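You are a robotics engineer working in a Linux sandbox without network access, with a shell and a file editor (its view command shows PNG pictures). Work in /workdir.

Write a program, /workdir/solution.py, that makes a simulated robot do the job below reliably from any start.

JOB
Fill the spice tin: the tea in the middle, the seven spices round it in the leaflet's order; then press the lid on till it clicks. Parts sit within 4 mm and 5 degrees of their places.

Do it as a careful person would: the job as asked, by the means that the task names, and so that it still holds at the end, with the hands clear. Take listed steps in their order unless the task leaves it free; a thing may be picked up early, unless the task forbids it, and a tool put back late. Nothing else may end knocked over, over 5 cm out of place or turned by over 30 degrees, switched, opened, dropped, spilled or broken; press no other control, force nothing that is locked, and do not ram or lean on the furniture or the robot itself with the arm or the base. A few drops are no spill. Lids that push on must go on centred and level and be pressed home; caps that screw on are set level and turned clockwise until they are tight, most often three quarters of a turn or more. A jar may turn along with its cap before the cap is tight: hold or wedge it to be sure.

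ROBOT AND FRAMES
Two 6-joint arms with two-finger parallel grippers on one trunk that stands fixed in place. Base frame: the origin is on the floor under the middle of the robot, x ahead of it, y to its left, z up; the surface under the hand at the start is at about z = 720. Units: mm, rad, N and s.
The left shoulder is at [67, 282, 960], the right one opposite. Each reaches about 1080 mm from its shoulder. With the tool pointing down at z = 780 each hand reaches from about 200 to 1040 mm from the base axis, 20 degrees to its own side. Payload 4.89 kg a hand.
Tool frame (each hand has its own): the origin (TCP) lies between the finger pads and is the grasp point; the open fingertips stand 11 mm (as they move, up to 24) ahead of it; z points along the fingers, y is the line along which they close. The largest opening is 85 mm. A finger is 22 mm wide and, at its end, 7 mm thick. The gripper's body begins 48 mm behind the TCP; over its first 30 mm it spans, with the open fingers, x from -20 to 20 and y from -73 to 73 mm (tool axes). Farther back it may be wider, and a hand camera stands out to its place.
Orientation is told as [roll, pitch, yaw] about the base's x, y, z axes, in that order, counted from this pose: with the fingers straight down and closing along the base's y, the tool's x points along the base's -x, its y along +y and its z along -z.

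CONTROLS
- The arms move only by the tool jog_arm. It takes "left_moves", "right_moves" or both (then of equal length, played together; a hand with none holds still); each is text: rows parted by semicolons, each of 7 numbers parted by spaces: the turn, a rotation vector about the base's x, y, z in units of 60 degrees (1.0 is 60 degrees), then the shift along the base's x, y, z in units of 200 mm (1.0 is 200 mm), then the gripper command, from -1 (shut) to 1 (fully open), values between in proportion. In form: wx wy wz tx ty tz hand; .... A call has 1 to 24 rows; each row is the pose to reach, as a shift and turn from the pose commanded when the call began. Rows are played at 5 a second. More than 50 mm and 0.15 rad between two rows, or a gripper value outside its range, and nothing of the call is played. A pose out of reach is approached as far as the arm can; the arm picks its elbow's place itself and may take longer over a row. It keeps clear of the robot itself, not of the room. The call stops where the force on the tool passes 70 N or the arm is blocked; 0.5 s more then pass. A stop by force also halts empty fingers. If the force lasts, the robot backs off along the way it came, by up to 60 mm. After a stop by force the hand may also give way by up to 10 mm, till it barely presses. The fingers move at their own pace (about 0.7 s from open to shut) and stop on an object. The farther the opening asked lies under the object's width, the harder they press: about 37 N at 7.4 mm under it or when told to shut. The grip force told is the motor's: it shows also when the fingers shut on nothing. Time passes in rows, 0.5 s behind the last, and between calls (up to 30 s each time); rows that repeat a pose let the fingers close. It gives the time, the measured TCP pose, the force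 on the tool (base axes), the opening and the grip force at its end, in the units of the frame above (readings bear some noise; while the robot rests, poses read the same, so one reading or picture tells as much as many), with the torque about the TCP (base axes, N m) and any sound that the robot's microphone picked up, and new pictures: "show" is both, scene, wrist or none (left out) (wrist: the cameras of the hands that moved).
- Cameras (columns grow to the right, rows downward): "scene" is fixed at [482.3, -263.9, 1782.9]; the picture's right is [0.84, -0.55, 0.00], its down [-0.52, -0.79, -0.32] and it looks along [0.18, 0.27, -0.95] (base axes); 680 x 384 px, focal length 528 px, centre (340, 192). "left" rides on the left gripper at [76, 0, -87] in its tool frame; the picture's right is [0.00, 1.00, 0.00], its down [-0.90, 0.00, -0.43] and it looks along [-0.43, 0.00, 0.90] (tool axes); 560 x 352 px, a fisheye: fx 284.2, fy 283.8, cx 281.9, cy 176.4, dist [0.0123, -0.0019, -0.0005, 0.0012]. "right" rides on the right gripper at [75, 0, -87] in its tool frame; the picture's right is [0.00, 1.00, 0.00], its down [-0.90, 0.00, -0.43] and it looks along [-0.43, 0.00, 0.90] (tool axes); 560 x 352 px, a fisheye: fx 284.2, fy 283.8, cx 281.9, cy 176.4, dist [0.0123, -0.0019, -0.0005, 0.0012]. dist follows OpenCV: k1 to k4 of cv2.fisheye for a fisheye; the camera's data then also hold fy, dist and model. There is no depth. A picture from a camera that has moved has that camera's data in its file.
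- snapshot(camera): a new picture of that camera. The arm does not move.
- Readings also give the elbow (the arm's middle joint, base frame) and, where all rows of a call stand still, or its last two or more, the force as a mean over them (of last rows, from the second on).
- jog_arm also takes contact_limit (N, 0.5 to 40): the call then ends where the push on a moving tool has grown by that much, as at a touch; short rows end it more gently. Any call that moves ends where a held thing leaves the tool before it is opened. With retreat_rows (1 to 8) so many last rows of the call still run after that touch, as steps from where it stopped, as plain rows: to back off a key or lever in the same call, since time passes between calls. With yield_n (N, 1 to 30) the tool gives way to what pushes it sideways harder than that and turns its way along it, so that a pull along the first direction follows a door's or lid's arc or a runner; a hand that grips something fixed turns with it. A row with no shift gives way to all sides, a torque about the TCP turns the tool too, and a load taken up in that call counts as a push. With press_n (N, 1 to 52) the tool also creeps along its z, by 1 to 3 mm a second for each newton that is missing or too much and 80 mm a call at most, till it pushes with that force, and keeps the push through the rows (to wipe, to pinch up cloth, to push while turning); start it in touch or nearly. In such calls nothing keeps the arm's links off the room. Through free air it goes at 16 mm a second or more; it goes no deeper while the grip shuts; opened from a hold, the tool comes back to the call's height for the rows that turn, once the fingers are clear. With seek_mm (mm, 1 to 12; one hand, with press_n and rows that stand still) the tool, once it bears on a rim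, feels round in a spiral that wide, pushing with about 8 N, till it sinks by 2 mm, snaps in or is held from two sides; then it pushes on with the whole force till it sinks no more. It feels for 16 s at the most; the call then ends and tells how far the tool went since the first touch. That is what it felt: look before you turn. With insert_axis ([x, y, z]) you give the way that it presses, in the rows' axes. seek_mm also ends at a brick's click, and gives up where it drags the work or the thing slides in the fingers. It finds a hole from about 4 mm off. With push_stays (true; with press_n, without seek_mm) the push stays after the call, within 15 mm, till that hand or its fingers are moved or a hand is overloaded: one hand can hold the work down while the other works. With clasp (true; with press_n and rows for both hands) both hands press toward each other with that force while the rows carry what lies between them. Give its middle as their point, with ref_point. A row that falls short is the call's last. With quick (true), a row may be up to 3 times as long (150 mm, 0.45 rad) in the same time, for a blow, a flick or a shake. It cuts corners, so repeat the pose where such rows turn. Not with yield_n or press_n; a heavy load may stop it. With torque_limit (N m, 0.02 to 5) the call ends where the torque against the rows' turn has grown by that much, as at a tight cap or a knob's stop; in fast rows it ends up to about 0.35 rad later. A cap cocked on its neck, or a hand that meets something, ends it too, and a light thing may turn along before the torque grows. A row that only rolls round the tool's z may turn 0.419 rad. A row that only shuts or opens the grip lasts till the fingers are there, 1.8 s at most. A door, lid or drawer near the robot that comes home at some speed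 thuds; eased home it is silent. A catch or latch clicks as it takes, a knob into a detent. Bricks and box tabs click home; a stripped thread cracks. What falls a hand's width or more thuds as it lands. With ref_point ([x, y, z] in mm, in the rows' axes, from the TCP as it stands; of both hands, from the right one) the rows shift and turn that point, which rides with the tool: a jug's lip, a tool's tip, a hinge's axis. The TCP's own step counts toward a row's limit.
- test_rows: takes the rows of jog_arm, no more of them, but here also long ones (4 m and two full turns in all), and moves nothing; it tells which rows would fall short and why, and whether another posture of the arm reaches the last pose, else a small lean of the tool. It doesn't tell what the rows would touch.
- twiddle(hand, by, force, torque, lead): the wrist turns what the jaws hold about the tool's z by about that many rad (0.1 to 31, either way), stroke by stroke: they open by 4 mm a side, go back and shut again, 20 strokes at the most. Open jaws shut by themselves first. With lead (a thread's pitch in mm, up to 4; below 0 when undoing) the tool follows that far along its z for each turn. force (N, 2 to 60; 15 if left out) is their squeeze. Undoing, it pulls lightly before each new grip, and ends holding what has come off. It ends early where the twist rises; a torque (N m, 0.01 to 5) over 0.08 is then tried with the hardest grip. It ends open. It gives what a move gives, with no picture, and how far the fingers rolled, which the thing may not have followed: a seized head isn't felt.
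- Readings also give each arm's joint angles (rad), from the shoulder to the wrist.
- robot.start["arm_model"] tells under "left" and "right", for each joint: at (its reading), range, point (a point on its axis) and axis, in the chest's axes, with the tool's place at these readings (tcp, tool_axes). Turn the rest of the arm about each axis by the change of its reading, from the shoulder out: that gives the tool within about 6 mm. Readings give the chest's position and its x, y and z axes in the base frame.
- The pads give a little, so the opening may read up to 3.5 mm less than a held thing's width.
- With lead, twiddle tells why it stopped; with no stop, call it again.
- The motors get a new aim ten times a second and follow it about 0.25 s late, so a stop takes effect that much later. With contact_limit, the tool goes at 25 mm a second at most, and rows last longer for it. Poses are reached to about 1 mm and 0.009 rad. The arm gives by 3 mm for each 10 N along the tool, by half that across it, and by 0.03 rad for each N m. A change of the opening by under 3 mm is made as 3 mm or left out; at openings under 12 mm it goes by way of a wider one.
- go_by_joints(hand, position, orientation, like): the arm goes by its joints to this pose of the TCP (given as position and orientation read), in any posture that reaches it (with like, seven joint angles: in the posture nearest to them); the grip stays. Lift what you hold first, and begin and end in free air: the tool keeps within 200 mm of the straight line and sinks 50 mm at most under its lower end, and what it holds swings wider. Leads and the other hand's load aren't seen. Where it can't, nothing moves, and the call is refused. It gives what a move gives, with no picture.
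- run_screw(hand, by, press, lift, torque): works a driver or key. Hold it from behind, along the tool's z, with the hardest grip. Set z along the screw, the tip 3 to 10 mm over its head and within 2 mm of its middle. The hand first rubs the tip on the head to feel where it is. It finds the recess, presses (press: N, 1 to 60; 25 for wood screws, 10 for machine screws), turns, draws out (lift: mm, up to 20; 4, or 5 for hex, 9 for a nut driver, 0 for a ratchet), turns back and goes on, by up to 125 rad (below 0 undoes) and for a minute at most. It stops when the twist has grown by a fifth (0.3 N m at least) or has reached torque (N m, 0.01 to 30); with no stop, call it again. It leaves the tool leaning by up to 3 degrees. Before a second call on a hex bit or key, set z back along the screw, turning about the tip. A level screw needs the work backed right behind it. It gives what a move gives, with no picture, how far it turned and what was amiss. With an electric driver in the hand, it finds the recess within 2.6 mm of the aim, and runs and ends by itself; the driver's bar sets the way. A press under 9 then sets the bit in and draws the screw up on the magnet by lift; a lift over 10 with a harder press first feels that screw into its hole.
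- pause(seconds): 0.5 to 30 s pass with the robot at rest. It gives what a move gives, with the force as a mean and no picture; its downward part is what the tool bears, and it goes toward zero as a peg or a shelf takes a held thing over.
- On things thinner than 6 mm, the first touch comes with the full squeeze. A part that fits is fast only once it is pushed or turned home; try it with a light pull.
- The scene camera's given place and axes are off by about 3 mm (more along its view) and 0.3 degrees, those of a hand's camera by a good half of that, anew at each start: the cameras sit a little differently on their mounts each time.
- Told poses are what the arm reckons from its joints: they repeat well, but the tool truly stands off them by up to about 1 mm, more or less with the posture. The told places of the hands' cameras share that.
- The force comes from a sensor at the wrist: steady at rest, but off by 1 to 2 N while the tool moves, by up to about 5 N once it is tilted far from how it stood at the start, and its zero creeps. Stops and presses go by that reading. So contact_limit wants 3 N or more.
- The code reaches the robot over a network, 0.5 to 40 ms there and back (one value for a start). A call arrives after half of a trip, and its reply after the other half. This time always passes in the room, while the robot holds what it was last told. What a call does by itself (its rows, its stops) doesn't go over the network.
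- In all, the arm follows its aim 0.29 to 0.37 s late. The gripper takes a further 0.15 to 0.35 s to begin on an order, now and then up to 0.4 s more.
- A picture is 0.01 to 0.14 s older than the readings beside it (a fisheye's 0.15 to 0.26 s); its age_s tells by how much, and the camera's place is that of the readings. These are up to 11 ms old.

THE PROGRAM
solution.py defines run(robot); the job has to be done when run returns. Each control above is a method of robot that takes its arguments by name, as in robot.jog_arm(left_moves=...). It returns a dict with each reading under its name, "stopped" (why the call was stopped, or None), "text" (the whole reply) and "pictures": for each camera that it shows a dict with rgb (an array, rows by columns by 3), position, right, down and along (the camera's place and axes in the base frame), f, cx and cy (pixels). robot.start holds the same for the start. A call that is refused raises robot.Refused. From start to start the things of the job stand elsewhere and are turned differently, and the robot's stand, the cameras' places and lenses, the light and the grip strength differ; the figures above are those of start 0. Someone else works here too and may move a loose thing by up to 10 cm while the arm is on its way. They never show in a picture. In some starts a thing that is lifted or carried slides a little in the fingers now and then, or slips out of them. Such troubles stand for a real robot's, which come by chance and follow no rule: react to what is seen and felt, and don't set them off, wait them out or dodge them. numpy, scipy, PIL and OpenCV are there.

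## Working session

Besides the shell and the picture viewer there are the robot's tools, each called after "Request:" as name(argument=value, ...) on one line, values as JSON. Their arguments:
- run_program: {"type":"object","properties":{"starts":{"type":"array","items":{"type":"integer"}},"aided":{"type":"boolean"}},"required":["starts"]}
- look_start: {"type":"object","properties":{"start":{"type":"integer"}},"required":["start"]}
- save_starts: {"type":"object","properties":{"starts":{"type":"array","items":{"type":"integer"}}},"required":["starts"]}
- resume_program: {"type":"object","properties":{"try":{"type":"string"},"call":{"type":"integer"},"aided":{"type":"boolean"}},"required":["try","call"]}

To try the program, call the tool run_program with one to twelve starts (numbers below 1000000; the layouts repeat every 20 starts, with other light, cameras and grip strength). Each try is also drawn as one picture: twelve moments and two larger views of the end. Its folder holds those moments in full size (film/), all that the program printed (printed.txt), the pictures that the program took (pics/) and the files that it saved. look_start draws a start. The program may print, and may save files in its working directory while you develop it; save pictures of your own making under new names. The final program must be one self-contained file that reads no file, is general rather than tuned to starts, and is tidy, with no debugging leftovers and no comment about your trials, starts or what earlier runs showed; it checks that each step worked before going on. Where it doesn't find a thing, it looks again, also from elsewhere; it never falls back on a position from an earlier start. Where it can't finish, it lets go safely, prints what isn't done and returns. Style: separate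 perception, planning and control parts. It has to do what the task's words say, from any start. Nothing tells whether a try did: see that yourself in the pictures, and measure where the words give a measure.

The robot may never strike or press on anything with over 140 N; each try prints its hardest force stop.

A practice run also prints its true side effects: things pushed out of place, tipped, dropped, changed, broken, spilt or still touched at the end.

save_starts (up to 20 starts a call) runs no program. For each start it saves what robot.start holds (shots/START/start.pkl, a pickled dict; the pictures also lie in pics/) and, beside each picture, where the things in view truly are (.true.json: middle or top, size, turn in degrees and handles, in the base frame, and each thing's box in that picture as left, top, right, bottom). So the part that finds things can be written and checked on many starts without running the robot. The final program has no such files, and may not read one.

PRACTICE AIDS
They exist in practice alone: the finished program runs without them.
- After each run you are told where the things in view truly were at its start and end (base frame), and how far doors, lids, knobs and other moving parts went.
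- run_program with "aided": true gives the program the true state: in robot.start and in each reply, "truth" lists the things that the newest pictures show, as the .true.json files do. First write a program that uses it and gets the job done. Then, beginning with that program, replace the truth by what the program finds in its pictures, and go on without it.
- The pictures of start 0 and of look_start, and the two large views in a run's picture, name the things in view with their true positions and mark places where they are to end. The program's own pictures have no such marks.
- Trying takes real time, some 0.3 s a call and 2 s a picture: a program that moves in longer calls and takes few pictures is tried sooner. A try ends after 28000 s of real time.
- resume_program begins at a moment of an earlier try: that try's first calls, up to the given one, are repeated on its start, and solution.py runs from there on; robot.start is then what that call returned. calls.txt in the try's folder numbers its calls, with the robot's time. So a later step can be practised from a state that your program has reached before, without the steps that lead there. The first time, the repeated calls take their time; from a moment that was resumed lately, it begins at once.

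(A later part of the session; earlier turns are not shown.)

View /tmp/s.png

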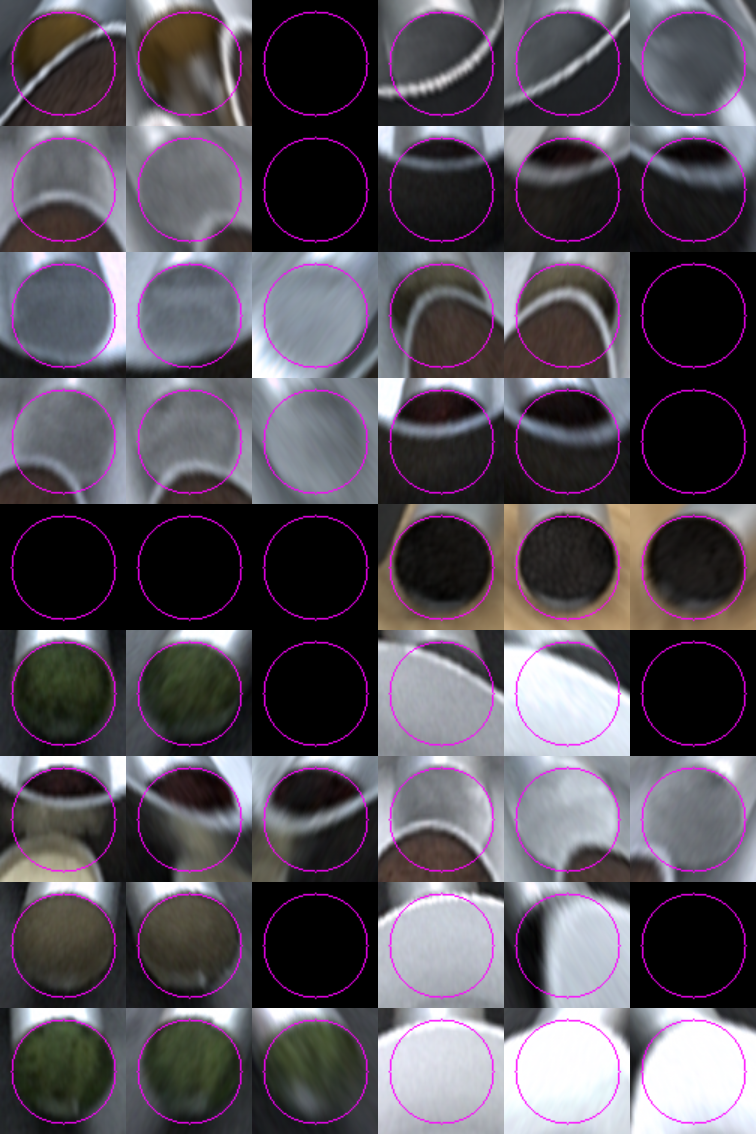

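```bash
cd /workdir; cat src/0_head.py src/1_perception.py
```

```text
"""Fill the spice tin in the leaflet's order and press its lid on.

The right hand does the work with its own camera; the left one keeps out of the way.
Lengths are in mm and angles in rad, in the robot's base frame.
"""
from dataclasses import dataclass, field, replace

import cv2
import numpy as np
from scipy.ndimage import gaussian_filter1d, maximum_filter
from scipy.optimize import least_squares, linear_sum_assignment
from scipy.signal import fftconvolve
from scipy.spatial.transform import Rotation

# ======================================================================================
# The parts and the gripper
# ======================================================================================

UP = np.array([0.0, 0.0, 1.0])
TABLE_Z = 720.0


@dataclass(frozen=True)
class Shape:
    """A round part, known by the circles on its top face."""
    edges: tuple   # (radius, how it looks going outward: "ridge", "rise" or "fall")
    top: float     # usual height of that face above the table
    height: float  # of that face above the part's foot
    radius: float  # of the part's outside


SPICE_POT = Shape(((22.75, "ridge"),), 44.0, 38.0, 23.5)
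TEA_POT = Shape(((28.15, "ridge"),), 44.0, 38.0, 29.0)
TIN = Shape(((83.5, "ridge"),), 46.0, 46.0, 84.5)
LID = Shape(((75.7, "rise"), (87.4, "fall")), 18.0, 12.0, 88.0)

COLOURS = {
    "turmeric": (205, 155, 44), "cardamom": (118, 142, 72), "saffron": (160, 50, 44),
    "ginger": (212, 198, 163), "pepper": (48, 46, 45), "rose": (198, 123, 151),
    "cinnamon": (175, 102, 58), "tea": (78, 57, 48),
}
SPICES = [name for name in COLOURS if name != "tea"]
SHAPES = {**{name: SPICE_POT for name in SPICES}, "tea": TEA_POT, "tin": TIN, "lid": LID}

TIN_INNER_RADIUS = 82.0
TIN_RIM_OVER_POTS = 4.0
RING_RADIUS = 56.3
KNOB_WIDTH = 27.6
KNOB_MIDDLE = 17.5   # above the lid's face
KNOB_TOP = 25.0
LID_OVER_RIM = 3.0   # the shut lid's face above the tin's rim

FULL_OPENING = 85.0
FINGER_HALF_WIDTH = 11.0
FINGER_STEPS = ((0.0, 7.0), (6.0, 12.5), (13.0, 12.5), (20.0, 12.5))  # (from the end, thickness)


def tip_ahead(opening):
    """How far the fingertips stand ahead of the TCP; they swing back as they open."""
    return float(np.interp(opening, [0, 26, 47, 58, 72, 85], [24, 24, 21.5, 19.6, 15.8, 11]))


def unit(v):
    return np.asarray(v, float) / np.linalg.norm(v)


def direction(angle):
    """Level unit vector(s) at this angle from the base's x."""
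    return np.stack([np.cos(angle), np.sin(angle), np.zeros_like(angle)], -1)


def bearing(v):
    return float(np.arctan2(v[1], v[0]))


def wrap(angle):
    return (angle + np.pi) % (2 * np.pi) - np.pi


def apart(a, b):
    """Level distance between two points."""
    return float(np.hypot(a[0] - b[0], a[1] - b[1]))


def at_height(point, z):
    return np.array([point[0], point[1], z], float)


def turn(rotvec):
    return Rotation.from_rotvec(rotvec).as_matrix()


# ======================================================================================
# Perception
# ======================================================================================

class View:
    """A fisheye picture of the hand camera, with the pose of the tool that took it."""

    def __init__(self, picture, tcp, tool, opening, mount=np.zeros(6)):
        self.rgb = np.ascontiguousarray(picture["rgb"][..., :3]).astype(np.float32)
        self.focal = np.array([picture["f"], picture["fy"]], float)
        self.middle = np.array([picture["cx"], picture["cy"]], float)
        self.dist = np.asarray(picture["dist"], float)
        left, _, right = np.linalg.svd([picture["right"], picture["down"], picture["along"]])
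        self.told = np.asarray(picture["position"], float), left @ right
        self.origin, self.axes = self.mounted(mount)
        self.tcp, self.tool = tcp, tool
        self.free = np.zeros(self.rgb.shape[:2], np.uint8)
        self.free[3:-3, 3:-3] = 1
        self._hide_gripper(opening)
        self._remove_cast()

    def mounted(self, mount):
        """The camera's origin and axes (rows), given the error of its mount."""
        origin, axes = self.told
        return origin + mount[:3] @ axes, turn(mount[3:]).T @ axes

    def _stretch(self, angle):
        return 1 + np.polyval([*self.dist[::-1], 0], angle ** 2)

    def project(self, points):
        local = (np.asarray(points, float) - self.origin) @ self.axes.T
        off_axis = np.hypot(local[..., 0], local[..., 1]) + 1e-9
        angle = np.arctan2(off_axis, local[..., 2])
        scale = angle * self._stretch(np.minimum(angle, 1.5)) / off_axis
        return self.middle + self.focal * local[..., :2] * scale[..., None]

    def rays(self, pixels):
        """Unit rays through the pixels, in the camera's axes."""
        flat = (np.asarray(pixels, float) - self.middle) / self.focal
        bent = np.linalg.norm(flat, axis=-1) + 1e-9
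        angle = bent
        for _ in range(5):
            angle = bent / self._stretch(angle)
        return np.concatenate([flat * (np.sin(angle) / bent)[..., None],
                               np.cos(angle)[..., None]], -1)

    def sample(self, points):
        """Colours at a grid of points, and whether each is in free sight."""
        where = self.project(points).astype(np.float32)
        colours = cv2.remap(self.rgb, where, None, cv2.INTER_CUBIC,
                            borderMode=cv2.BORDER_REPLICATE)
        return colours.clip(0, 255), cv2.remap(self.free, where, None, cv2.INTER_NEAREST) > 0

    def pixel_size(self, point):
        return float(np.linalg.norm(point - self.origin) / self.focal[0])

    def hide(self, points):
        """Mark the picture as blocked by the convex body with these corners."""
        hull = cv2.convexHull(np.round(self.project(points)).astype(np.int32))
        cv2.fillConvexPoly(self.free, hull, 0)
        cv2.polylines(self.free, [hull], True, 0, 5)

    def _hide_gripper(self, opening):
        tip, half = tip_ahead(opening), opening / 2
        # Each body is a list of cross-sections: (z, inner y, outer y, half of the x width).
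        pad = [(tip, half, half + 8, 11.5), (tip - 38, half, half + 13, 11.5)]
        link = [(tip - 30, half + 4, half + 14, 14), (tip - 42, half - 2, half + 34, 19),
                (-62, 5, 73, 20)]
        for body in (pad, link):
            for side in (-1, 1):
                corners = [(sign * x, side * y, z) for z, inner, outer, x in body
                           for y in (inner, outer) for sign in (-1, 1)]
                self.hide(self.tcp + np.array(corners) @ self.tool.T)
        palm = [(x, y, z) for x in (-20, 20) for y in (-40, 0, 40) for z in (-48, -70)]
        self.hide(self.tcp + np.array(palm, float) @ self.tool.T)

    def _remove_cast(self):
        """Balance the colours by the dark grey of the gripper; burnt-out ones stay so."""
        gripper = self.rgb[3:-3, 3:-3][self.free[3:-3, 3:-3] == 0]
        brightness = gripper.sum(1)
        low, high = np.percentile(brightness, [10, 45])
        grey = gripper[(brightness >= low) & (brightness <= high)].mean(0) + 5
        balanced = np.minimum(255, self.rgb * grey.mean() / grey)
        burnt = np.clip((self.rgb - 240) / 15, 0, 1)
        self.rgb = balanced + burnt * (255 - balanced)


@dataclass
class Circle:
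    """Where a round part's top face is, and the evidence for it."""
    shape: Shape
    centre: np.ndarray
    normal: np.ndarray = field(default_factory=UP.copy)
    support: float = 0.0        # share of the outline in sight that was found
    seen: float = 0.0           # share of the whole outline that was found
    rays: np.ndarray = None     # to the outline's points, in the camera's axes
    radii: np.ndarray = None    # of the edges that those points lie on
    colour: np.ndarray = None

    @property
    def tilt(self):
        return float(np.arccos(np.clip(self.normal[2], -1, 1)))

    @property
    def foot(self):
        return self.centre - self.shape.height * self.normal

    @property
    def middle(self):
        return (self.centre + self.foot) / 2

    def spokes(self, count):
        """Unit vectors all round, in the face's plane."""
        first = unit(np.cross([0.0, 1.0, 0.0] if abs(self.normal[1]) < 0.9 else UP, self.normal))
        angles = np.linspace(0, 2 * np.pi, count, endpoint=False)[:, None]
        return np.cos(angles) * first + np.sin(angles) * np.cross(self.normal, first)

    def corners(self):
        rim = self.shape.radius * self.spokes(24)
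        return np.vstack([self.centre + rim, self.foot + rim])


SPOKES = 96
STEPS_PER_PIXEL = 4
EDGE_FLOOR = 0.12
EDGE_FULL = 0.6
SPOT_FLOOR = 0.35
COLOUR_LIMIT = 0.07
LEVEL_PLAY = 3.5


def spoke_scales(view, circle):
    """For every spoke of every edge, the length along it that one pixel covers."""
    spokes = circle.spokes(SPOKES)
    scales = []
    for radius, _ in circle.shape.edges:
        outline = view.project(circle.centre + radius * spokes)
        outward = view.project(circle.centre + (radius + 1.0) * spokes) - outline
        along = np.roll(outline, -1, axis=0) - np.roll(outline, 1, axis=0)
        across = np.abs(outward[:, 0] * along[:, 1] - outward[:, 1] * along[:, 0])
        scales.append(np.linalg.norm(along, axis=1) / (across + 1e-9))
    return np.clip(scales, 0.2, 5.0)


def edge_strength(view, circle, scales, reach):
    """How much each edge shows along every spoke, at offsets up to `reach` pixels from it."""
    blur, margin = 1.1 * STEPS_PER_PIXEL, 4 * STEPS_PER_PIXEL
    count = int(np.ceil(reach * STEPS_PER_PIXEL)) + margin
    offsets = np.arange(-count, count + 1) / STEPS_PER_PIXEL
    spokes = circle.spokes(SPOKES)
    strengths, in_sight = [], []
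    for (radius, look), scale in zip(circle.shape.edges, scales):
        radii = radius + scale[:, None] * offsets
        colours, free = view.sample(circle.centre + spokes[:, None] * radii[..., None])
        whiteness = np.sqrt(colours.min(-1))
        order, gain = {"ridge": (2, -blur ** 2), "rise": (1, blur), "fall": (1, -blur)}[look]
        strength = gain * gaussian_filter1d(whiteness, blur, axis=1, order=order)
        strengths.append((strength * free)[:, margin:-margin])
        in_sight.append(free[:, count])
    return np.vstack(strengths), np.concatenate(in_sight), offsets[margin:-margin]


def best_shift(view, circle, reach):
    """Slide the circle in its plane to where its edges show best."""
    scales = spoke_scales(view, circle)
    swell = np.arange(-2, 2.1, 0.5)
    strength, _, offsets = edge_strength(view, circle, scales, 1.5 * reach / scales.min() + 3)
    strength = np.tanh(strength / EDGE_FULL)
    spokes = circle.spokes(SPOKES)
    count = int(np.ceil(reach / (0.7 * view.pixel_size(circle.centre))))
    grid = np.linspace(-reach, reach, 2 * count + 1)
    shifts = (grid[:, None, None] * spokes[0] + grid[:, None] * spokes[SPOKES // 4]).reshape(-1, 3)
    rows = np.arange(0, len(strength), 2)
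    outward = shifts @ spokes[rows % SPOKES].T
    across = ((shifts ** 2).sum(1)[:, None] - outward ** 2) / (2 * circle.shape.radius)
    wanted = (outward - across)[:, None] + view.pixel_size(circle.centre) * swell[:, None]
    columns = np.rint((wanted / scales.ravel()[rows] - offsets[0]) * STEPS_PER_PIXEL).astype(int)
    score = strength[rows, columns.clip(0, len(offsets) - 1)].sum(-1) - np.abs(swell)
    return replace(circle, centre=circle.centre + shifts[score.max(1).argmax()])


def edge_points(view, circle, window):
    """Edge points within a window (pixels) of the circle: their rays, radii and scales."""
    scales = spoke_scales(view, circle)
    strength, in_sight, offsets = edge_strength(view, circle, scales, window)
    rows, scales = np.arange(len(strength)), scales.ravel()
    peak = strength[:, 1:-1].argmax(1) + 1
    before, top, after = (strength[rows, peak + k] for k in (-1, 0, 1))
    found = in_sight & (top > EDGE_FLOOR) & (top >= before) & (top >= after)
    fine = 0.5 * (before - after) / np.minimum(before - 2 * top + after, -1e-9)
    offset = scales * (offsets[peak] + fine.clip(-0.5, 0.5) / STEPS_PER_PIXEL)
    radii = np.repeat([radius for radius, _ in circle.shape.edges], SPOKES)
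    points = circle.centre + circle.spokes(SPOKES)[rows % SPOKES] * (radii + offset)[:, None]
    return view.rays(view.project(points[found])), radii[found], scales[found], in_sight.sum()


def radial_error(origin, rays, radii, centre, normal):
    """How far outside their radii the rays meet the plane of a circle."""
    hits = origin + rays * (((centre - origin) @ normal) / (rays @ normal))[:, None]
    return np.linalg.norm(hits - centre, axis=1) - radii


def trace(view, guess, reach=6.0, z_slack=5.0, tilt_slack=0.0, least_seen=0.4):
    """Fit the part's outline near the guess; None if it is not there.

    The slacks say how far its height and its tilt may differ from the guess.
    """
    circle = best_shift(view, guess, reach)
    sideways = guess.spokes(4)[:2]
    weights = 5.0 / np.array([z_slack, tilt_slack, tilt_slack]).clip(1e-4)

    def pose(x):
        return x[:3], unit(guess.normal + x[3:] @ sideways)

    x = np.r_[circle.centre, 0.0, 0.0]
    for window in (3.5, 2.5, 2.0):
        rays, radii, scales, in_sight = edge_points(view, circle, window)
        if len(rays) < 12:
            return None

        def misfits(x):
            noise = 0.3 * scales + 0.003 * guess.shape.radius
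            return radial_error(view.origin, rays @ view.axes, radii, *pose(x)) / noise

        def errors(x):
            misfit = misfits(x)
            softened = np.sign(misfit) * np.sqrt(np.log1p(misfit ** 2))
            return np.r_[softened, weights * [x[2] - guess.centre[2], x[3], x[4]]]

        x = least_squares(errors, x, x_scale=[1, 1, 1, 0.02, 0.02], max_nfev=30, ftol=1e-4).x
        circle = Circle(guess.shape, *pose(x))
    good = np.abs(misfits(x)) < 2.0
    circle = replace(circle, support=good.sum() / in_sight, rays=rays[good], radii=radii[good],
                     seen=good.sum() / (SPOKES * len(guess.shape.edges)))
    if circle.support < 0.6 or circle.seen < least_seen:
        return None
    return replace(circle, colour=inside_colour(view, circle))


def levelled(view, circle, levels):
    """Slide the circle along its line of sight to a level that it is near, if there is one."""
    z = min(levels, key=lambda level: abs(level - circle.centre[2]))
    if abs(z - circle.centre[2]) > LEVEL_PLAY:
        return circle
    sight = circle.centre - view.origin
    return replace(circle, centre=view.origin + sight * (z - view.origin[2]) / sight[2])


def trace_held(view, expected):
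    """The outline of a held part, which may have slid or swung between the fingers."""
    best = None
    for swing in (0.0, 0.2, -0.2, 0.4, -0.4):
        normal = turn(swing * view.tool[:, 1]) @ expected.normal
        for sag in (0.0, 4.0, 8.0, 12.0, -4.0):
            guess = Circle(expected.shape, expected.centre - sag * UP, normal)
            circle = trace(view, guess, reach=8.0, z_slack=10.0, tilt_slack=0.25, least_seen=0.35)
            if circle and (best is None or circle.seen > best.seen):
                best = circle
            if best and best.support > 0.9:
                return best
    return best if best and best.support > 0.7 else None


def steadied(view, circle, expected):
    """A held part's distance is less sure than its direction, and it slides mostly downward."""
    sight = unit(circle.centre - view.origin)
    ahead = unit(at_height(sight, 0.0))
    excess = (circle.centre - expected.centre) @ ahead / (sight @ ahead)
    if circle.shape is LID or abs(excess) > LEVEL_PLAY:
        return circle
    return replace(circle, centre=circle.centre - 0.75 * excess * sight)


def inside_colour(view, circle):
    """The colour of what a pot holds, or of what lies within another part's outline."""
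    rings = circle.shape.radius * np.linspace(0.1, 0.6, 6)[:, None, None]
    colours, free = view.sample(circle.centre - 2 * circle.normal + rings * circle.spokes(24))
    return np.median(colours[free] if free.sum() > 20 else colours.reshape(-1, 3), axis=0)


def colour_features(rgb):
    """Two chroma values and, counting for less, the brightness."""
    root = np.sqrt(np.asarray(rgb, float) + 8)
    share = root / root.sum(-1, keepdims=True)
    return np.stack([share[..., 0] - share[..., 1], share[..., 1] - share[..., 2],
                     0.15 * np.log(root.sum(-1))], -1)


def colour_gap(rgb, name):
    """How far colours lie from the named pot's, at the exposure that suits them best."""
    exposed = np.minimum(255, np.outer([0.6, 0.78, 1.0, 1.25, 1.55], COLOURS[name]))
    gaps = colour_features(rgb)[..., None, :] - colour_features(exposed)
    return np.linalg.norm(gaps, axis=-1).min(-1)


def colour_name(rgb, names):
    """Which of these pots the colour belongs to, if any."""
    name = min(names, key=lambda other: colour_gap(rgb, other))
    return name if colour_gap(rgb, name) < COLOUR_LIMIT else None


def has_colour_of(rgb, name):
    return name not in COLOURS or colour_name(rgb, SPICES if name in SPICES else [name]) == name


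def level_grid(middle, cell, half):
    steps = cell * np.arange(-half, half + 1)
    return middle + np.stack(np.broadcast_arrays(steps[None], steps[:, None], 0.0), -1)


def edge_grain(view, points, spread=1.0):
    """The picture's edges on a level grid, as complex numbers at twice their normals' angle.

    Each is measured against the edges within `spread` cells, so faint ones count as well.
    """
    colours, free = view.sample(points)
    sight = view.origin - points
    free &= np.linalg.norm(sight, axis=-1) < 2.0 * sight[..., 2]
    image = cv2.GaussianBlur(np.sqrt(colours), (0, 0), 0.8)
    dx, dy = (cv2.Sobel(image, cv2.CV_32F, *order, scale=1 / 8) for order in ((1, 0), (0, 1)))
    slope = dx + 1j * dy
    doubled, power = (slope ** 2).sum(-1), (np.abs(slope) ** 2).sum(-1)
    return free * doubled / (cv2.GaussianBlur(power, (0, 0), spread) + 0.03), free


def round_spots(view, shape, z):
    """Scores and centres, at height z, round which the picture's edges run as the shape's do."""
    cell = max(1.0, 1.2 * view.pixel_size(at_height(view.origin, z)))
    points = level_grid(at_height(view.tcp, z), cell, 280)
    grain, free = edge_grain(view, points)
    size = int(shape.radius / cell) + 5
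    around = np.arange(-size, size + 1)[None] + 1j * np.arange(-size, size + 1)[:, None]
    ring = sum(np.exp(-0.5 * ((np.abs(around) - radius / cell) / 1.3) ** 2)
               for radius, _ in shape.edges)
    ring /= ring.sum()
    score = fftconvolve(grain, ring * np.exp(-2j * np.angle(around)), "same").real
    score /= np.maximum(fftconvolve(free.astype(float), ring, "same"), 0.7)
    peaks = (score == maximum_filter(score, size)) & (score > SPOT_FLOOR)
    return list(zip(score[peaks], points[peaks]))


def sightings(view, names, table_z):
    """Rough places where the named parts may stand: (score, name, centre), the best first."""
    found = []
    for shape in {SHAPES[name] for name in names}:
        for score, centre in round_spots(view, shape, table_z + shape.top):
            colour = inside_colour(view, Circle(shape, centre))
            found += [(score, name, centre) for name in names
                      if SHAPES[name] is shape and has_colour_of(colour, name)]
    return sorted(found, key=lambda sighting: -sighting[0])


def recognise(view, name, guess, **slacks):
    """The named part's outline near the guess, if it is there and has the right colour."""
    circle = trace(view, guess, **slacks)
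    return circle if circle and has_colour_of(circle.colour, name) else None


def fit_mount(observations):
    """Find how the camera sits on the hand from pots that it saw from several sides.

    Takes (view, name, circle) triples; returns the mount's error (shift and turn in the
    camera's axes), the height of the pots' rims and the typical misfit.
    """
    names = sorted({name for _, name, _ in observations})
    places = [np.median([c.centre[:2] for _, n, c in observations if n == name], axis=0)
              for name in names]
    rim_z = np.median([circle.centre[2] for _, _, circle in observations])
    spread = np.array([3.0, 3.0, 3.0, 0.006, 0.006, 0.006])

    def errors(x):
        misfits = []
        for view, name, circle in observations:
            origin, axes = view.mounted(x[:6])
            centre = np.r_[x[7:].reshape(-1, 2)[names.index(name)], x[6]]
            misfits.append(
                radial_error(origin, circle.rays[::3] @ axes, circle.radii[::3], centre, UP))
        return np.concatenate(misfits + [0.3 * x[:6] / spread])

    fit = least_squares(errors, np.r_[np.zeros(6), rim_z, np.ravel(places)],
                        loss="soft_l1", f_scale=0.3, x_scale="jac")
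    return fit.x[:6], fit.x[6], float(np.median(np.abs(fit.fun)))


def colour_discs(view):
    """Round patches of the pots' colours: (name, ray to the middle, angular radius)."""
    smooth = cv2.medianBlur(view.rgb.astype(np.uint8), 3)
    gaps = np.stack([colour_gap(smooth, name) for name in COLOURS])
    discs = []
    for index, name in enumerate(COLOURS):
        mask = (gaps.argmin(0) == index) & (gaps[index] < COLOUR_LIMIT) & (view.free > 0)
        mask = cv2.morphologyEx(mask.astype(np.uint8), cv2.MORPH_OPEN, np.ones((3, 3)))
        mask = cv2.morphologyEx(mask, cv2.MORPH_CLOSE, np.ones((9, 9)))
        for outline in cv2.findContours(mask, cv2.RETR_LIST, cv2.CHAIN_APPROX_NONE)[0]:
            hull = cv2.convexHull(outline)
            moments = cv2.moments(hull)
            area = moments["m00"]
            if 120 < area < 8000 and 4 * np.pi * area / cv2.arcLength(hull, True) ** 2 > 0.88:
                middle = np.array([moments["m10"], moments["m01"]]) / area
                discs.append((name, view.rays(middle) @ view.axes,
                              np.sqrt(area / np.pi) / view.focal[0]))
    return discs


def read_diagram(view):
    """Rays to the middles of the leaflet's eight discs, by name; None if it is not in view."""
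    discs = colour_discs(view)
    pitch = 2 * np.pi / len(SPICES)
    for _, axis, size in (disc for disc in discs if disc[0] == "tea"):
        first = unit(np.cross(view.axes[1], axis))
        frame = np.array([first, np.cross(axis, first), axis])
        ring = np.array([(frame @ ray)[:2] / (ray @ axis) for name, ray, radius in discs
                         if name != "tea" and 0.55 * size < radius < 1.15 * size
                         and 1.4 * size < np.linalg.norm(ray - axis) < 2.7 * size])
        if len(ring) < 4:
            continue
        angles = np.arctan2(ring[:, 1], ring[:, 0])
        phase = np.angle(np.exp(1j * len(SPICES) * angles).sum()) / len(SPICES)
        slots = np.rint((angles - phase) / pitch)
        if len(set(slots % len(SPICES))) < 4:
            continue
        warp, _ = cv2.findHomography(np.vstack([direction(slots * pitch)[:, :2], [0, 0]]),
                                     np.vstack([ring, [0, 0]]))
        if warp is None:
            continue

        def rays(flat):
            seen = np.concatenate([flat[..., :2], np.ones_like(flat[..., :1])], -1) @ warp.T
            seen = (seen / seen[..., 2:]) @ frame
            return seen / np.linalg.norm(seen, axis=-1, keepdims=True)

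        middles = direction(pitch * np.arange(len(SPICES)))
        patch = 0.27 * direction(np.linspace(0, 2 * np.pi, 24, endpoint=False))
        colours, free = view.sample(view.origin + 100 * rays(middles[:, None] + patch))
        hidden = free.mean(1) < 0.4
        if hidden.sum() > 1:
            continue
        free[hidden] = True
        shades = np.nanmedian(np.where(free[..., None], colours, np.nan), axis=1)
        gaps = np.stack([colour_gap(shades, name) for name in SPICES]) * ~hidden
        spices, slots = linear_sum_assignment(gaps)
        if gaps[spices, slots].max() < COLOUR_LIMIT:
            return {"tea": rays(np.zeros(3)),
                    **{SPICES[i]: rays(middles[k]) for i, k in zip(spices, slots)}}
    return None


def lay_out_diagram(first, second):
    """Where the spices belong, from two (view, rays) readings of the leaflet.

    The diagram is located in space and tipped flat. Returns each spice's bearing from the
    tea and the way that a reader of the leaflet faces, or None if the readings disagree.
    """
    (view_a, rays_a), (view_b, rays_b) = first, second
    points = {}
    for name in rays_a:
        pair = np.column_stack([rays_a[name], -rays_b[name]])
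        along = np.linalg.lstsq(pair, view_b.origin - view_a.origin, rcond=None)[0]
        ends = view_a.origin + along[0] * rays_a[name], view_b.origin + along[1] * rays_b[name]
        if np.linalg.norm(ends[0] - ends[1]) > 6 or along.min() < 0:
            return None
        points[name] = np.mean(ends, axis=0)
    middle = np.mean(list(points.values()), axis=0)
    spokes = np.array([points[name] for name in SPICES]) - middle
    normal = np.linalg.svd(spokes)[2][2]
    normal *= np.sign(normal @ (view_a.origin - middle))
    flat = Rotation.align_vectors(UP, normal)[0].apply(spokes)
    angles = np.arctan2(flat[:, 1], flat[:, 0])
    pitch = 2 * np.pi / len(SPICES)
    phase = np.angle(np.exp(1j * len(SPICES) * angles).sum()) / len(SPICES)
    even = phase + pitch * np.rint((angles - phase) / pitch)
    if np.abs(even - angles).max() > 0.25 * pitch:
        return None
    return dict(zip(SPICES, even)), bearing(-normal)
```

```bash
cd /workdir; cat src/2_planning.py src/3_control.py
```

```text
# ======================================================================================
# Planning
# ======================================================================================

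FINGERS_DOWN = np.diag([-1.0, 1.0, -1.0])
LEANS = np.radians(np.arange(0, 55, 2.5))
SWINGS = np.radians(sorted(np.arange(-110, 111, 5), key=abs))

SPICE_DEPTH = 13.0   # how far the fingers reach down a pot's wall
TEA_DEPTH = 22.0
APPROACH_PLAYS = ((18.0, 4.0), (11.0, 2.0), (6.0, 0.5))  # (in the opening, round the fingers)
RELEASE_PLAY = 6.0
LEAN_COST = 40.0     # in mm of sinking that a radian of lean is worth
REACH_MARGIN = 12.0  # kept in hand for a part that slides in the fingers
CARRY_GAP = 16.0     # between a carried part's foot and the tin's rim


@dataclass(frozen=True)
class Pose:
    """A pose of the tool. The camera looks along the heading; the fingers lean that way."""
    position: np.ndarray
    heading: float
    lean: float = 0.0

    @property
    def axes(self):
        return turn(self.heading * UP) @ turn([0, -self.lean, 0]) @ FINGERS_DOWN

    def at(self, z):
        return replace(self, position=at_height(self.position, z))

    def raised(self, rise):
        return replace(self, position=self.position + rise * UP)

    def toward(self, other, share):
        return Pose(self.position + share * (other.position - self.position),
                    self.heading + share * (other.heading - self.heading),
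                    self.lean + share * (other.lean - self.lean))


@dataclass(frozen=True)
class Hold:
    """How a part lies in the fingers."""
    shape: Shape
    offset: np.ndarray  # the centre of its face, in the tool's frame
    lean: float         # the tool's lean at which it is upright
    width: float

    @classmethod
    def planned(cls, shape, lean, depth):
        """Pots are taken by their top `depth`, the lid by its knob."""
        up = Pose(np.zeros(3), 0.0, lean).axes.T @ UP
        if shape is LID:
            pad = tip_ahead(KNOB_WIDTH) - 9.0
            return cls(shape, pad * UP - KNOB_MIDDLE * up, lean, KNOB_WIDTH)
        width = 2 * shape.radius
        return cls(shape, tip_ahead(width) * UP + depth * up, lean, width)

    def pose_for(self, centre, heading):
        """The tool's pose that has the part upright, its face at this centre."""
        axes = Pose(centre, heading, self.lean).axes
        return Pose(centre - axes @ self.offset, heading, self.lean)

    def circle_in(self, view):
        up = Pose(np.zeros(3), 0.0, self.lean).axes.T @ UP
        return Circle(self.shape, view.tcp + view.tool @ self.offset, view.tool @ up)

    def as_seen(self, view, circle):
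        up = view.tool.T @ circle.normal
        return replace(self, offset=view.tool.T @ (circle.centre - view.tcp),
                       lean=float(np.arctan2(-up[0], -up[2])))


class Reach:
    """Which poses an arm attains with its elbow still bent, from the robot's arm model."""
    SPARE = 15.0

    def __init__(self, start, side):
        model, chest = start["arm_model"][side], np.array(start["chest axes"])
        points = start["chest position"] + np.array(model["point"] + [model["tcp"]]) @ chest
        axes = np.array(model["axis"]) @ chest
        across = axes[1]
        wrist = points[6] + axes[6] * ((points[5] - points[6]) @ axes[6])

        def length(a, b):
            return np.linalg.norm(np.cross(b - a, across))

        self.base = at_height(points[0], points[1][2])
        self.span = length(points[1], points[3]) + length(points[3], points[4]) - self.SPARE
        self.link = length(points[4], wrist)
        self.sidestep = (wrist - self.base) @ across
        self.tool = np.linalg.norm(points[7] - wrist)

    def attains(self, pose, margin=0.0):
        fingers = pose.axes[:, 2]
        wrist = pose.position - self.tool * fingers - self.base
        out = np.hypot(wrist[0], wrist[1])
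        if out < 2 * abs(self.sidestep):
            return False
        azimuth = bearing(wrist) - np.arcsin(self.sidestep / out)
        end = wrist - self.link * unit(np.cross(fingers, direction(azimuth + np.pi / 2)))
        return bool(np.hypot(end @ direction(azimuth), end[2]) < self.span - margin
                    and abs(pose.heading - azimuth) < np.radians(155))

    def outward(self, point):
        return bearing(point - self.base)

    def viewpoint(self, point, height, heading, ahead=0.0):
        """A pose with the TCP over (and `ahead` of) the point, or else as near as can be."""
        for back in np.arange(0.0, 500.0, 10.0):
            position = (point + height * UP + ahead * direction(heading)
                        - back * direction(self.outward(point)))
            pose = Pose(position, heading, min(0.5, 0.6 * back / (height + 87)))
            if self.attains(pose):
                return pose
        return None


def finger_ends(hold, heading, play):
    """Points on the ends of both fingers, from the part's centre, as they open by play."""
    half = hold.width / 2
    points = np.array([(x, side * y, tip_ahead(hold.width) - back)
                       for back, thickness in FINGER_STEPS
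                       for x in np.linspace(-FINGER_HALF_WIDTH, FINGER_HALF_WIDTH, 7)
                       for y in np.linspace(half, half + play / 2 + thickness, 5)
                       for side in (-1, 1)])
    return (points - hold.offset) @ Pose(np.zeros(3), heading, hold.lean).axes.T


def headroom(ends, others, margin):
    """How much higher the finger ends must be to stay above the other parts."""
    rise = 0.0
    for other in others:
        out = np.hypot(*(ends - other.centre)[:, :2].T)
        over = out < other.shape.radius + margin
        if other.shape is TIN:
            over &= out > TIN_INNER_RADIUS - margin
        if over.any():
            rise = max(rise, other.centre[2] + 1.5 - ends[over, 2].min())
    return rise


@dataclass(frozen=True)
class Release:
    """Where to let a part go: the tool's pose, and how far the part then has to sink."""
    pose: Pose
    sink: float
    cost: float


def plan_release(reach, hold, seat, others, facing, margin=0.0):
    """The heading at which the held part gets nearest to its seat; None if out of reach."""
    best = None
    for swing in SWINGS:
        heading = facing + swing
        ends = seat + finger_ends(hold, heading, RELEASE_PLAY)
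        sink = 0.0 if hold.shape is LID else headroom(ends, others, 2.5)
        cost = sink + 1.0 * abs(swing)
        pose = hold.pose_for(seat + sink * UP, heading)
        above = pose.raised(hold.shape.height + CARRY_GAP + TIN_RIM_OVER_POTS - sink)
        if ((best is None or cost < best.cost) and reach.attains(pose, margin)
                and reach.attains(above, margin)):
            best = Release(pose, sink, cost)
    return best


@dataclass(frozen=True)
class Grasp:
    hold: Hold
    pose: Pose
    opening: float


def plan_grasp(reach, part, others, facing, hold):
    """A way to take the part in this hold with the fingers clear of the others, or None."""
    for swing in SWINGS:
        for play, margin in APPROACH_PLAYS:
            heading = facing + swing
            pose = hold.pose_for(part.centre, heading)
            ends = part.centre + finger_ends(hold, heading, play)
            if (reach.attains(pose) and reach.attains(pose.raised(65.0))
                    and (part.shape is LID or headroom(ends, others, margin) == 0)):
                return Grasp(hold, pose, hold.width + play)
    return None


def plan_transfer(reach, part, seat, others, facing):
    """The grasp, of one lean for taking and setting down, that seats the part most gently."""
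    deepest = TEA_DEPTH if part.shape is TEA_POT else SPICE_DEPTH
    for depth in (deepest, 0.7 * deepest, 4.0):
        best, least = None, np.inf
        for lean in LEANS:
            if LEAN_COST * lean >= least:
                break
            hold = Hold.planned(part.shape, lean, depth)
            release = plan_release(reach, hold, seat, others, facing, REACH_MARGIN)
            if release and release.cost + LEAN_COST * lean < least:
                grasp = plan_grasp(reach, part, others, facing, hold)
                if grasp:
                    best, least = grasp, release.cost + LEAN_COST * lean
        if best:
            return best
    return None


def plan_press(reach, point):
    """The most upright pose that has the shut fingertips on the point, or None."""
    for lean in LEANS:
        pose = Pose(point, reach.outward(point), lean)
        pose = replace(pose, position=point - tip_ahead(0) * pose.axes[:, 2])
        if reach.attains(pose.raised(40.0)):
            return pose
    return None


def clearance(centres, radius, tin, pots):
    """The least gap between pots at these centres and the tin's wall or the pots in it."""
    gaps = [TIN_INNER_RADIUS - radius - np.hypot(*(centres - tin.centre)[..., :2].T)]
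    gaps += [np.hypot(*(centres - pot.centre)[..., :2].T) - radius - pot.shape.radius
             for pot in pots]
    return np.min(gaps, axis=0)


def roomiest(seat, radius, tin, pots):
    """The point near the seat that keeps best clear of the wall and the other pots."""
    steps = np.arange(-2.5, 2.6, 0.25)
    shifts = np.array([(x, y, 0.0) for x in steps for y in steps])
    gaps = np.minimum(clearance(seat + shifts, radius, tin, pots), 1.8)
    return seat + shifts[np.argmax(gaps - 0.15 * np.linalg.norm(shifts, axis=1))]


# ======================================================================================
# Control
# ======================================================================================

class Setback(Exception):
    """A step did not work; it may be tried again."""


class Hand:
    """One arm with its gripper. Keeps track of the commanded pose that rows count from."""
    ROWS_PER_CALL = 18

    def __init__(self, robot, side):
        self.robot, self.side, self.reply = robot, side, robot.start
        self.command = FULL_OPENING
        self.mount = np.zeros(6)
        self.clicks = 0
        self.aim = self.position, self.axes
        self.pose = self.measured_pose(0.0)

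    def read(self, name):
        return self.reply[f"{self.side}_{name}"]

    @property
    def position(self):
        return np.array(self.read("position"), float)

    @property
    def axes(self):
        return Rotation.from_euler("xyz", self.read("orientation")).as_matrix() @ FINGERS_DOWN

    @property
    def opening(self):
        return float(self.read("width"))

    @property
    def upward_force(self):
        return float(self.reply.get(f"{self.side}_mean force", self.read("ft_force"))[2])

    def measured_pose(self, near_heading):
        axes = self.axes
        heading = near_heading + wrap(bearing(axes[:, 1]) - np.pi / 2 - near_heading)
        return Pose(self.position, heading,
                    float(np.arctan2(axes[:, 2] @ direction(heading), -axes[2, 2])))

    def move(self, target, opening=None, step=45.0, rest=0, touch=None, look=False,
             loaded=False):
        """Go straight to the target. Returns False if a touch of `touch` N ended the move.

        `loaded` tells that the tool is meant to fall short, as it does when pressing.
        """
        if opening is not None:
            self.command = opening
        start = self.pose
        count = int(np.ceil(max(
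            1, np.linalg.norm(target.position - start.position) / step,
            (abs(target.heading - start.heading) + abs(target.lean - start.lean)) / 0.13)))
        path = [start.toward(target, k / count) for k in range(1, count + 1)] + [target] * rest
        while path:
            rows, path = path[:self.ROWS_PER_CALL], path[self.ROWS_PER_CALL:]
            options = {"contact_limit": touch} if touch else {}
            if look and not path:
                options["show"] = "wrist"
            self._play(rows, options)
            stopped = self.reply["stopped"]
            if stopped:
                self._settle_on(start, target)
                if touch and "as much as was asked" in stopped:
                    return False
                raise Setback(f"the arm was stopped ({stopped.split(';')[0]})")
            if not loaded:
                self._trim_aim(settled=not path)
        return True

    def grip(self, opening):
        self.move(self.pose, opening, rest=2, loaded=True)

    def look(self, target=None, opening=None, step=45.0):
        """Go there, come to rest and take a picture."""
        self.move(target or self.pose, opening, step, rest=3, look=True)
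        return View(self.reply["pictures"][self.side], self.position, self.axes, self.opening,
                    self.mount)

    def _play(self, poses, options):
        position, axes = self.aim
        grip = 2 * self.command / FULL_OPENING - 1
        rows = [[*Rotation.from_matrix(pose.axes @ axes.T).as_rotvec() / np.radians(60),
                 *(pose.position - position) / 200, grip] for pose in poses]
        text = "; ".join(" ".join(f"{value:.5f}" for value in row) for row in rows)
        try:
            self.reply = self.robot.jog_arm(**{f"{self.side}_moves": text}, **options)
        except self.robot.Refused as refusal:
            raise Setback(f"a move was refused ({refusal})") from refusal
        self.pose, self.aim = poses[-1], (poses[-1].position, poses[-1].axes)
        self.clicks += any(word in str(self.reply.get("heard")) for word in ("snap", "click"))
        if self.reply.get("heard"): print("DBG heard", self.reply.get("heard"))  # DBG

    def _lag(self):
        position, axes = self.aim
        return self.position - position, Rotation.from_matrix(self.axes @ axes.T).as_rotvec()

    def _adopt_reading(self):
        self.pose, self.aim = self.measured_pose(self.pose.heading), (self.position, self.axes)

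    def _settle_on(self, start, target):
        """After a stop, the commanded pose lies on the path, as far along as the tool got."""
        way = target.position - start.position
        share = (self.position - start.position) @ way / max(way @ way, 1e-6)
        self.pose = start.toward(target, share)
        self.aim = self.pose.position, self.pose.axes
        shift, twist = self._lag()
        if np.linalg.norm(shift) > 2.5 or np.linalg.norm(twist) > 0.02:
            self._adopt_reading()

    def _trim_aim(self, settled):
        """The joints stick a little, so each reading corrects the tracked aim only in part."""
        shift, twist = self._lag()
        if np.linalg.norm(shift) > 12 or np.linalg.norm(twist) > 0.08:
            self._adopt_reading()
            raise Setback("the arm fell short of its aim")
        if settled:
            position, axes = self.aim
            self.aim = position + 0.2 * shift, turn(0.2 * twist) @ axes
```

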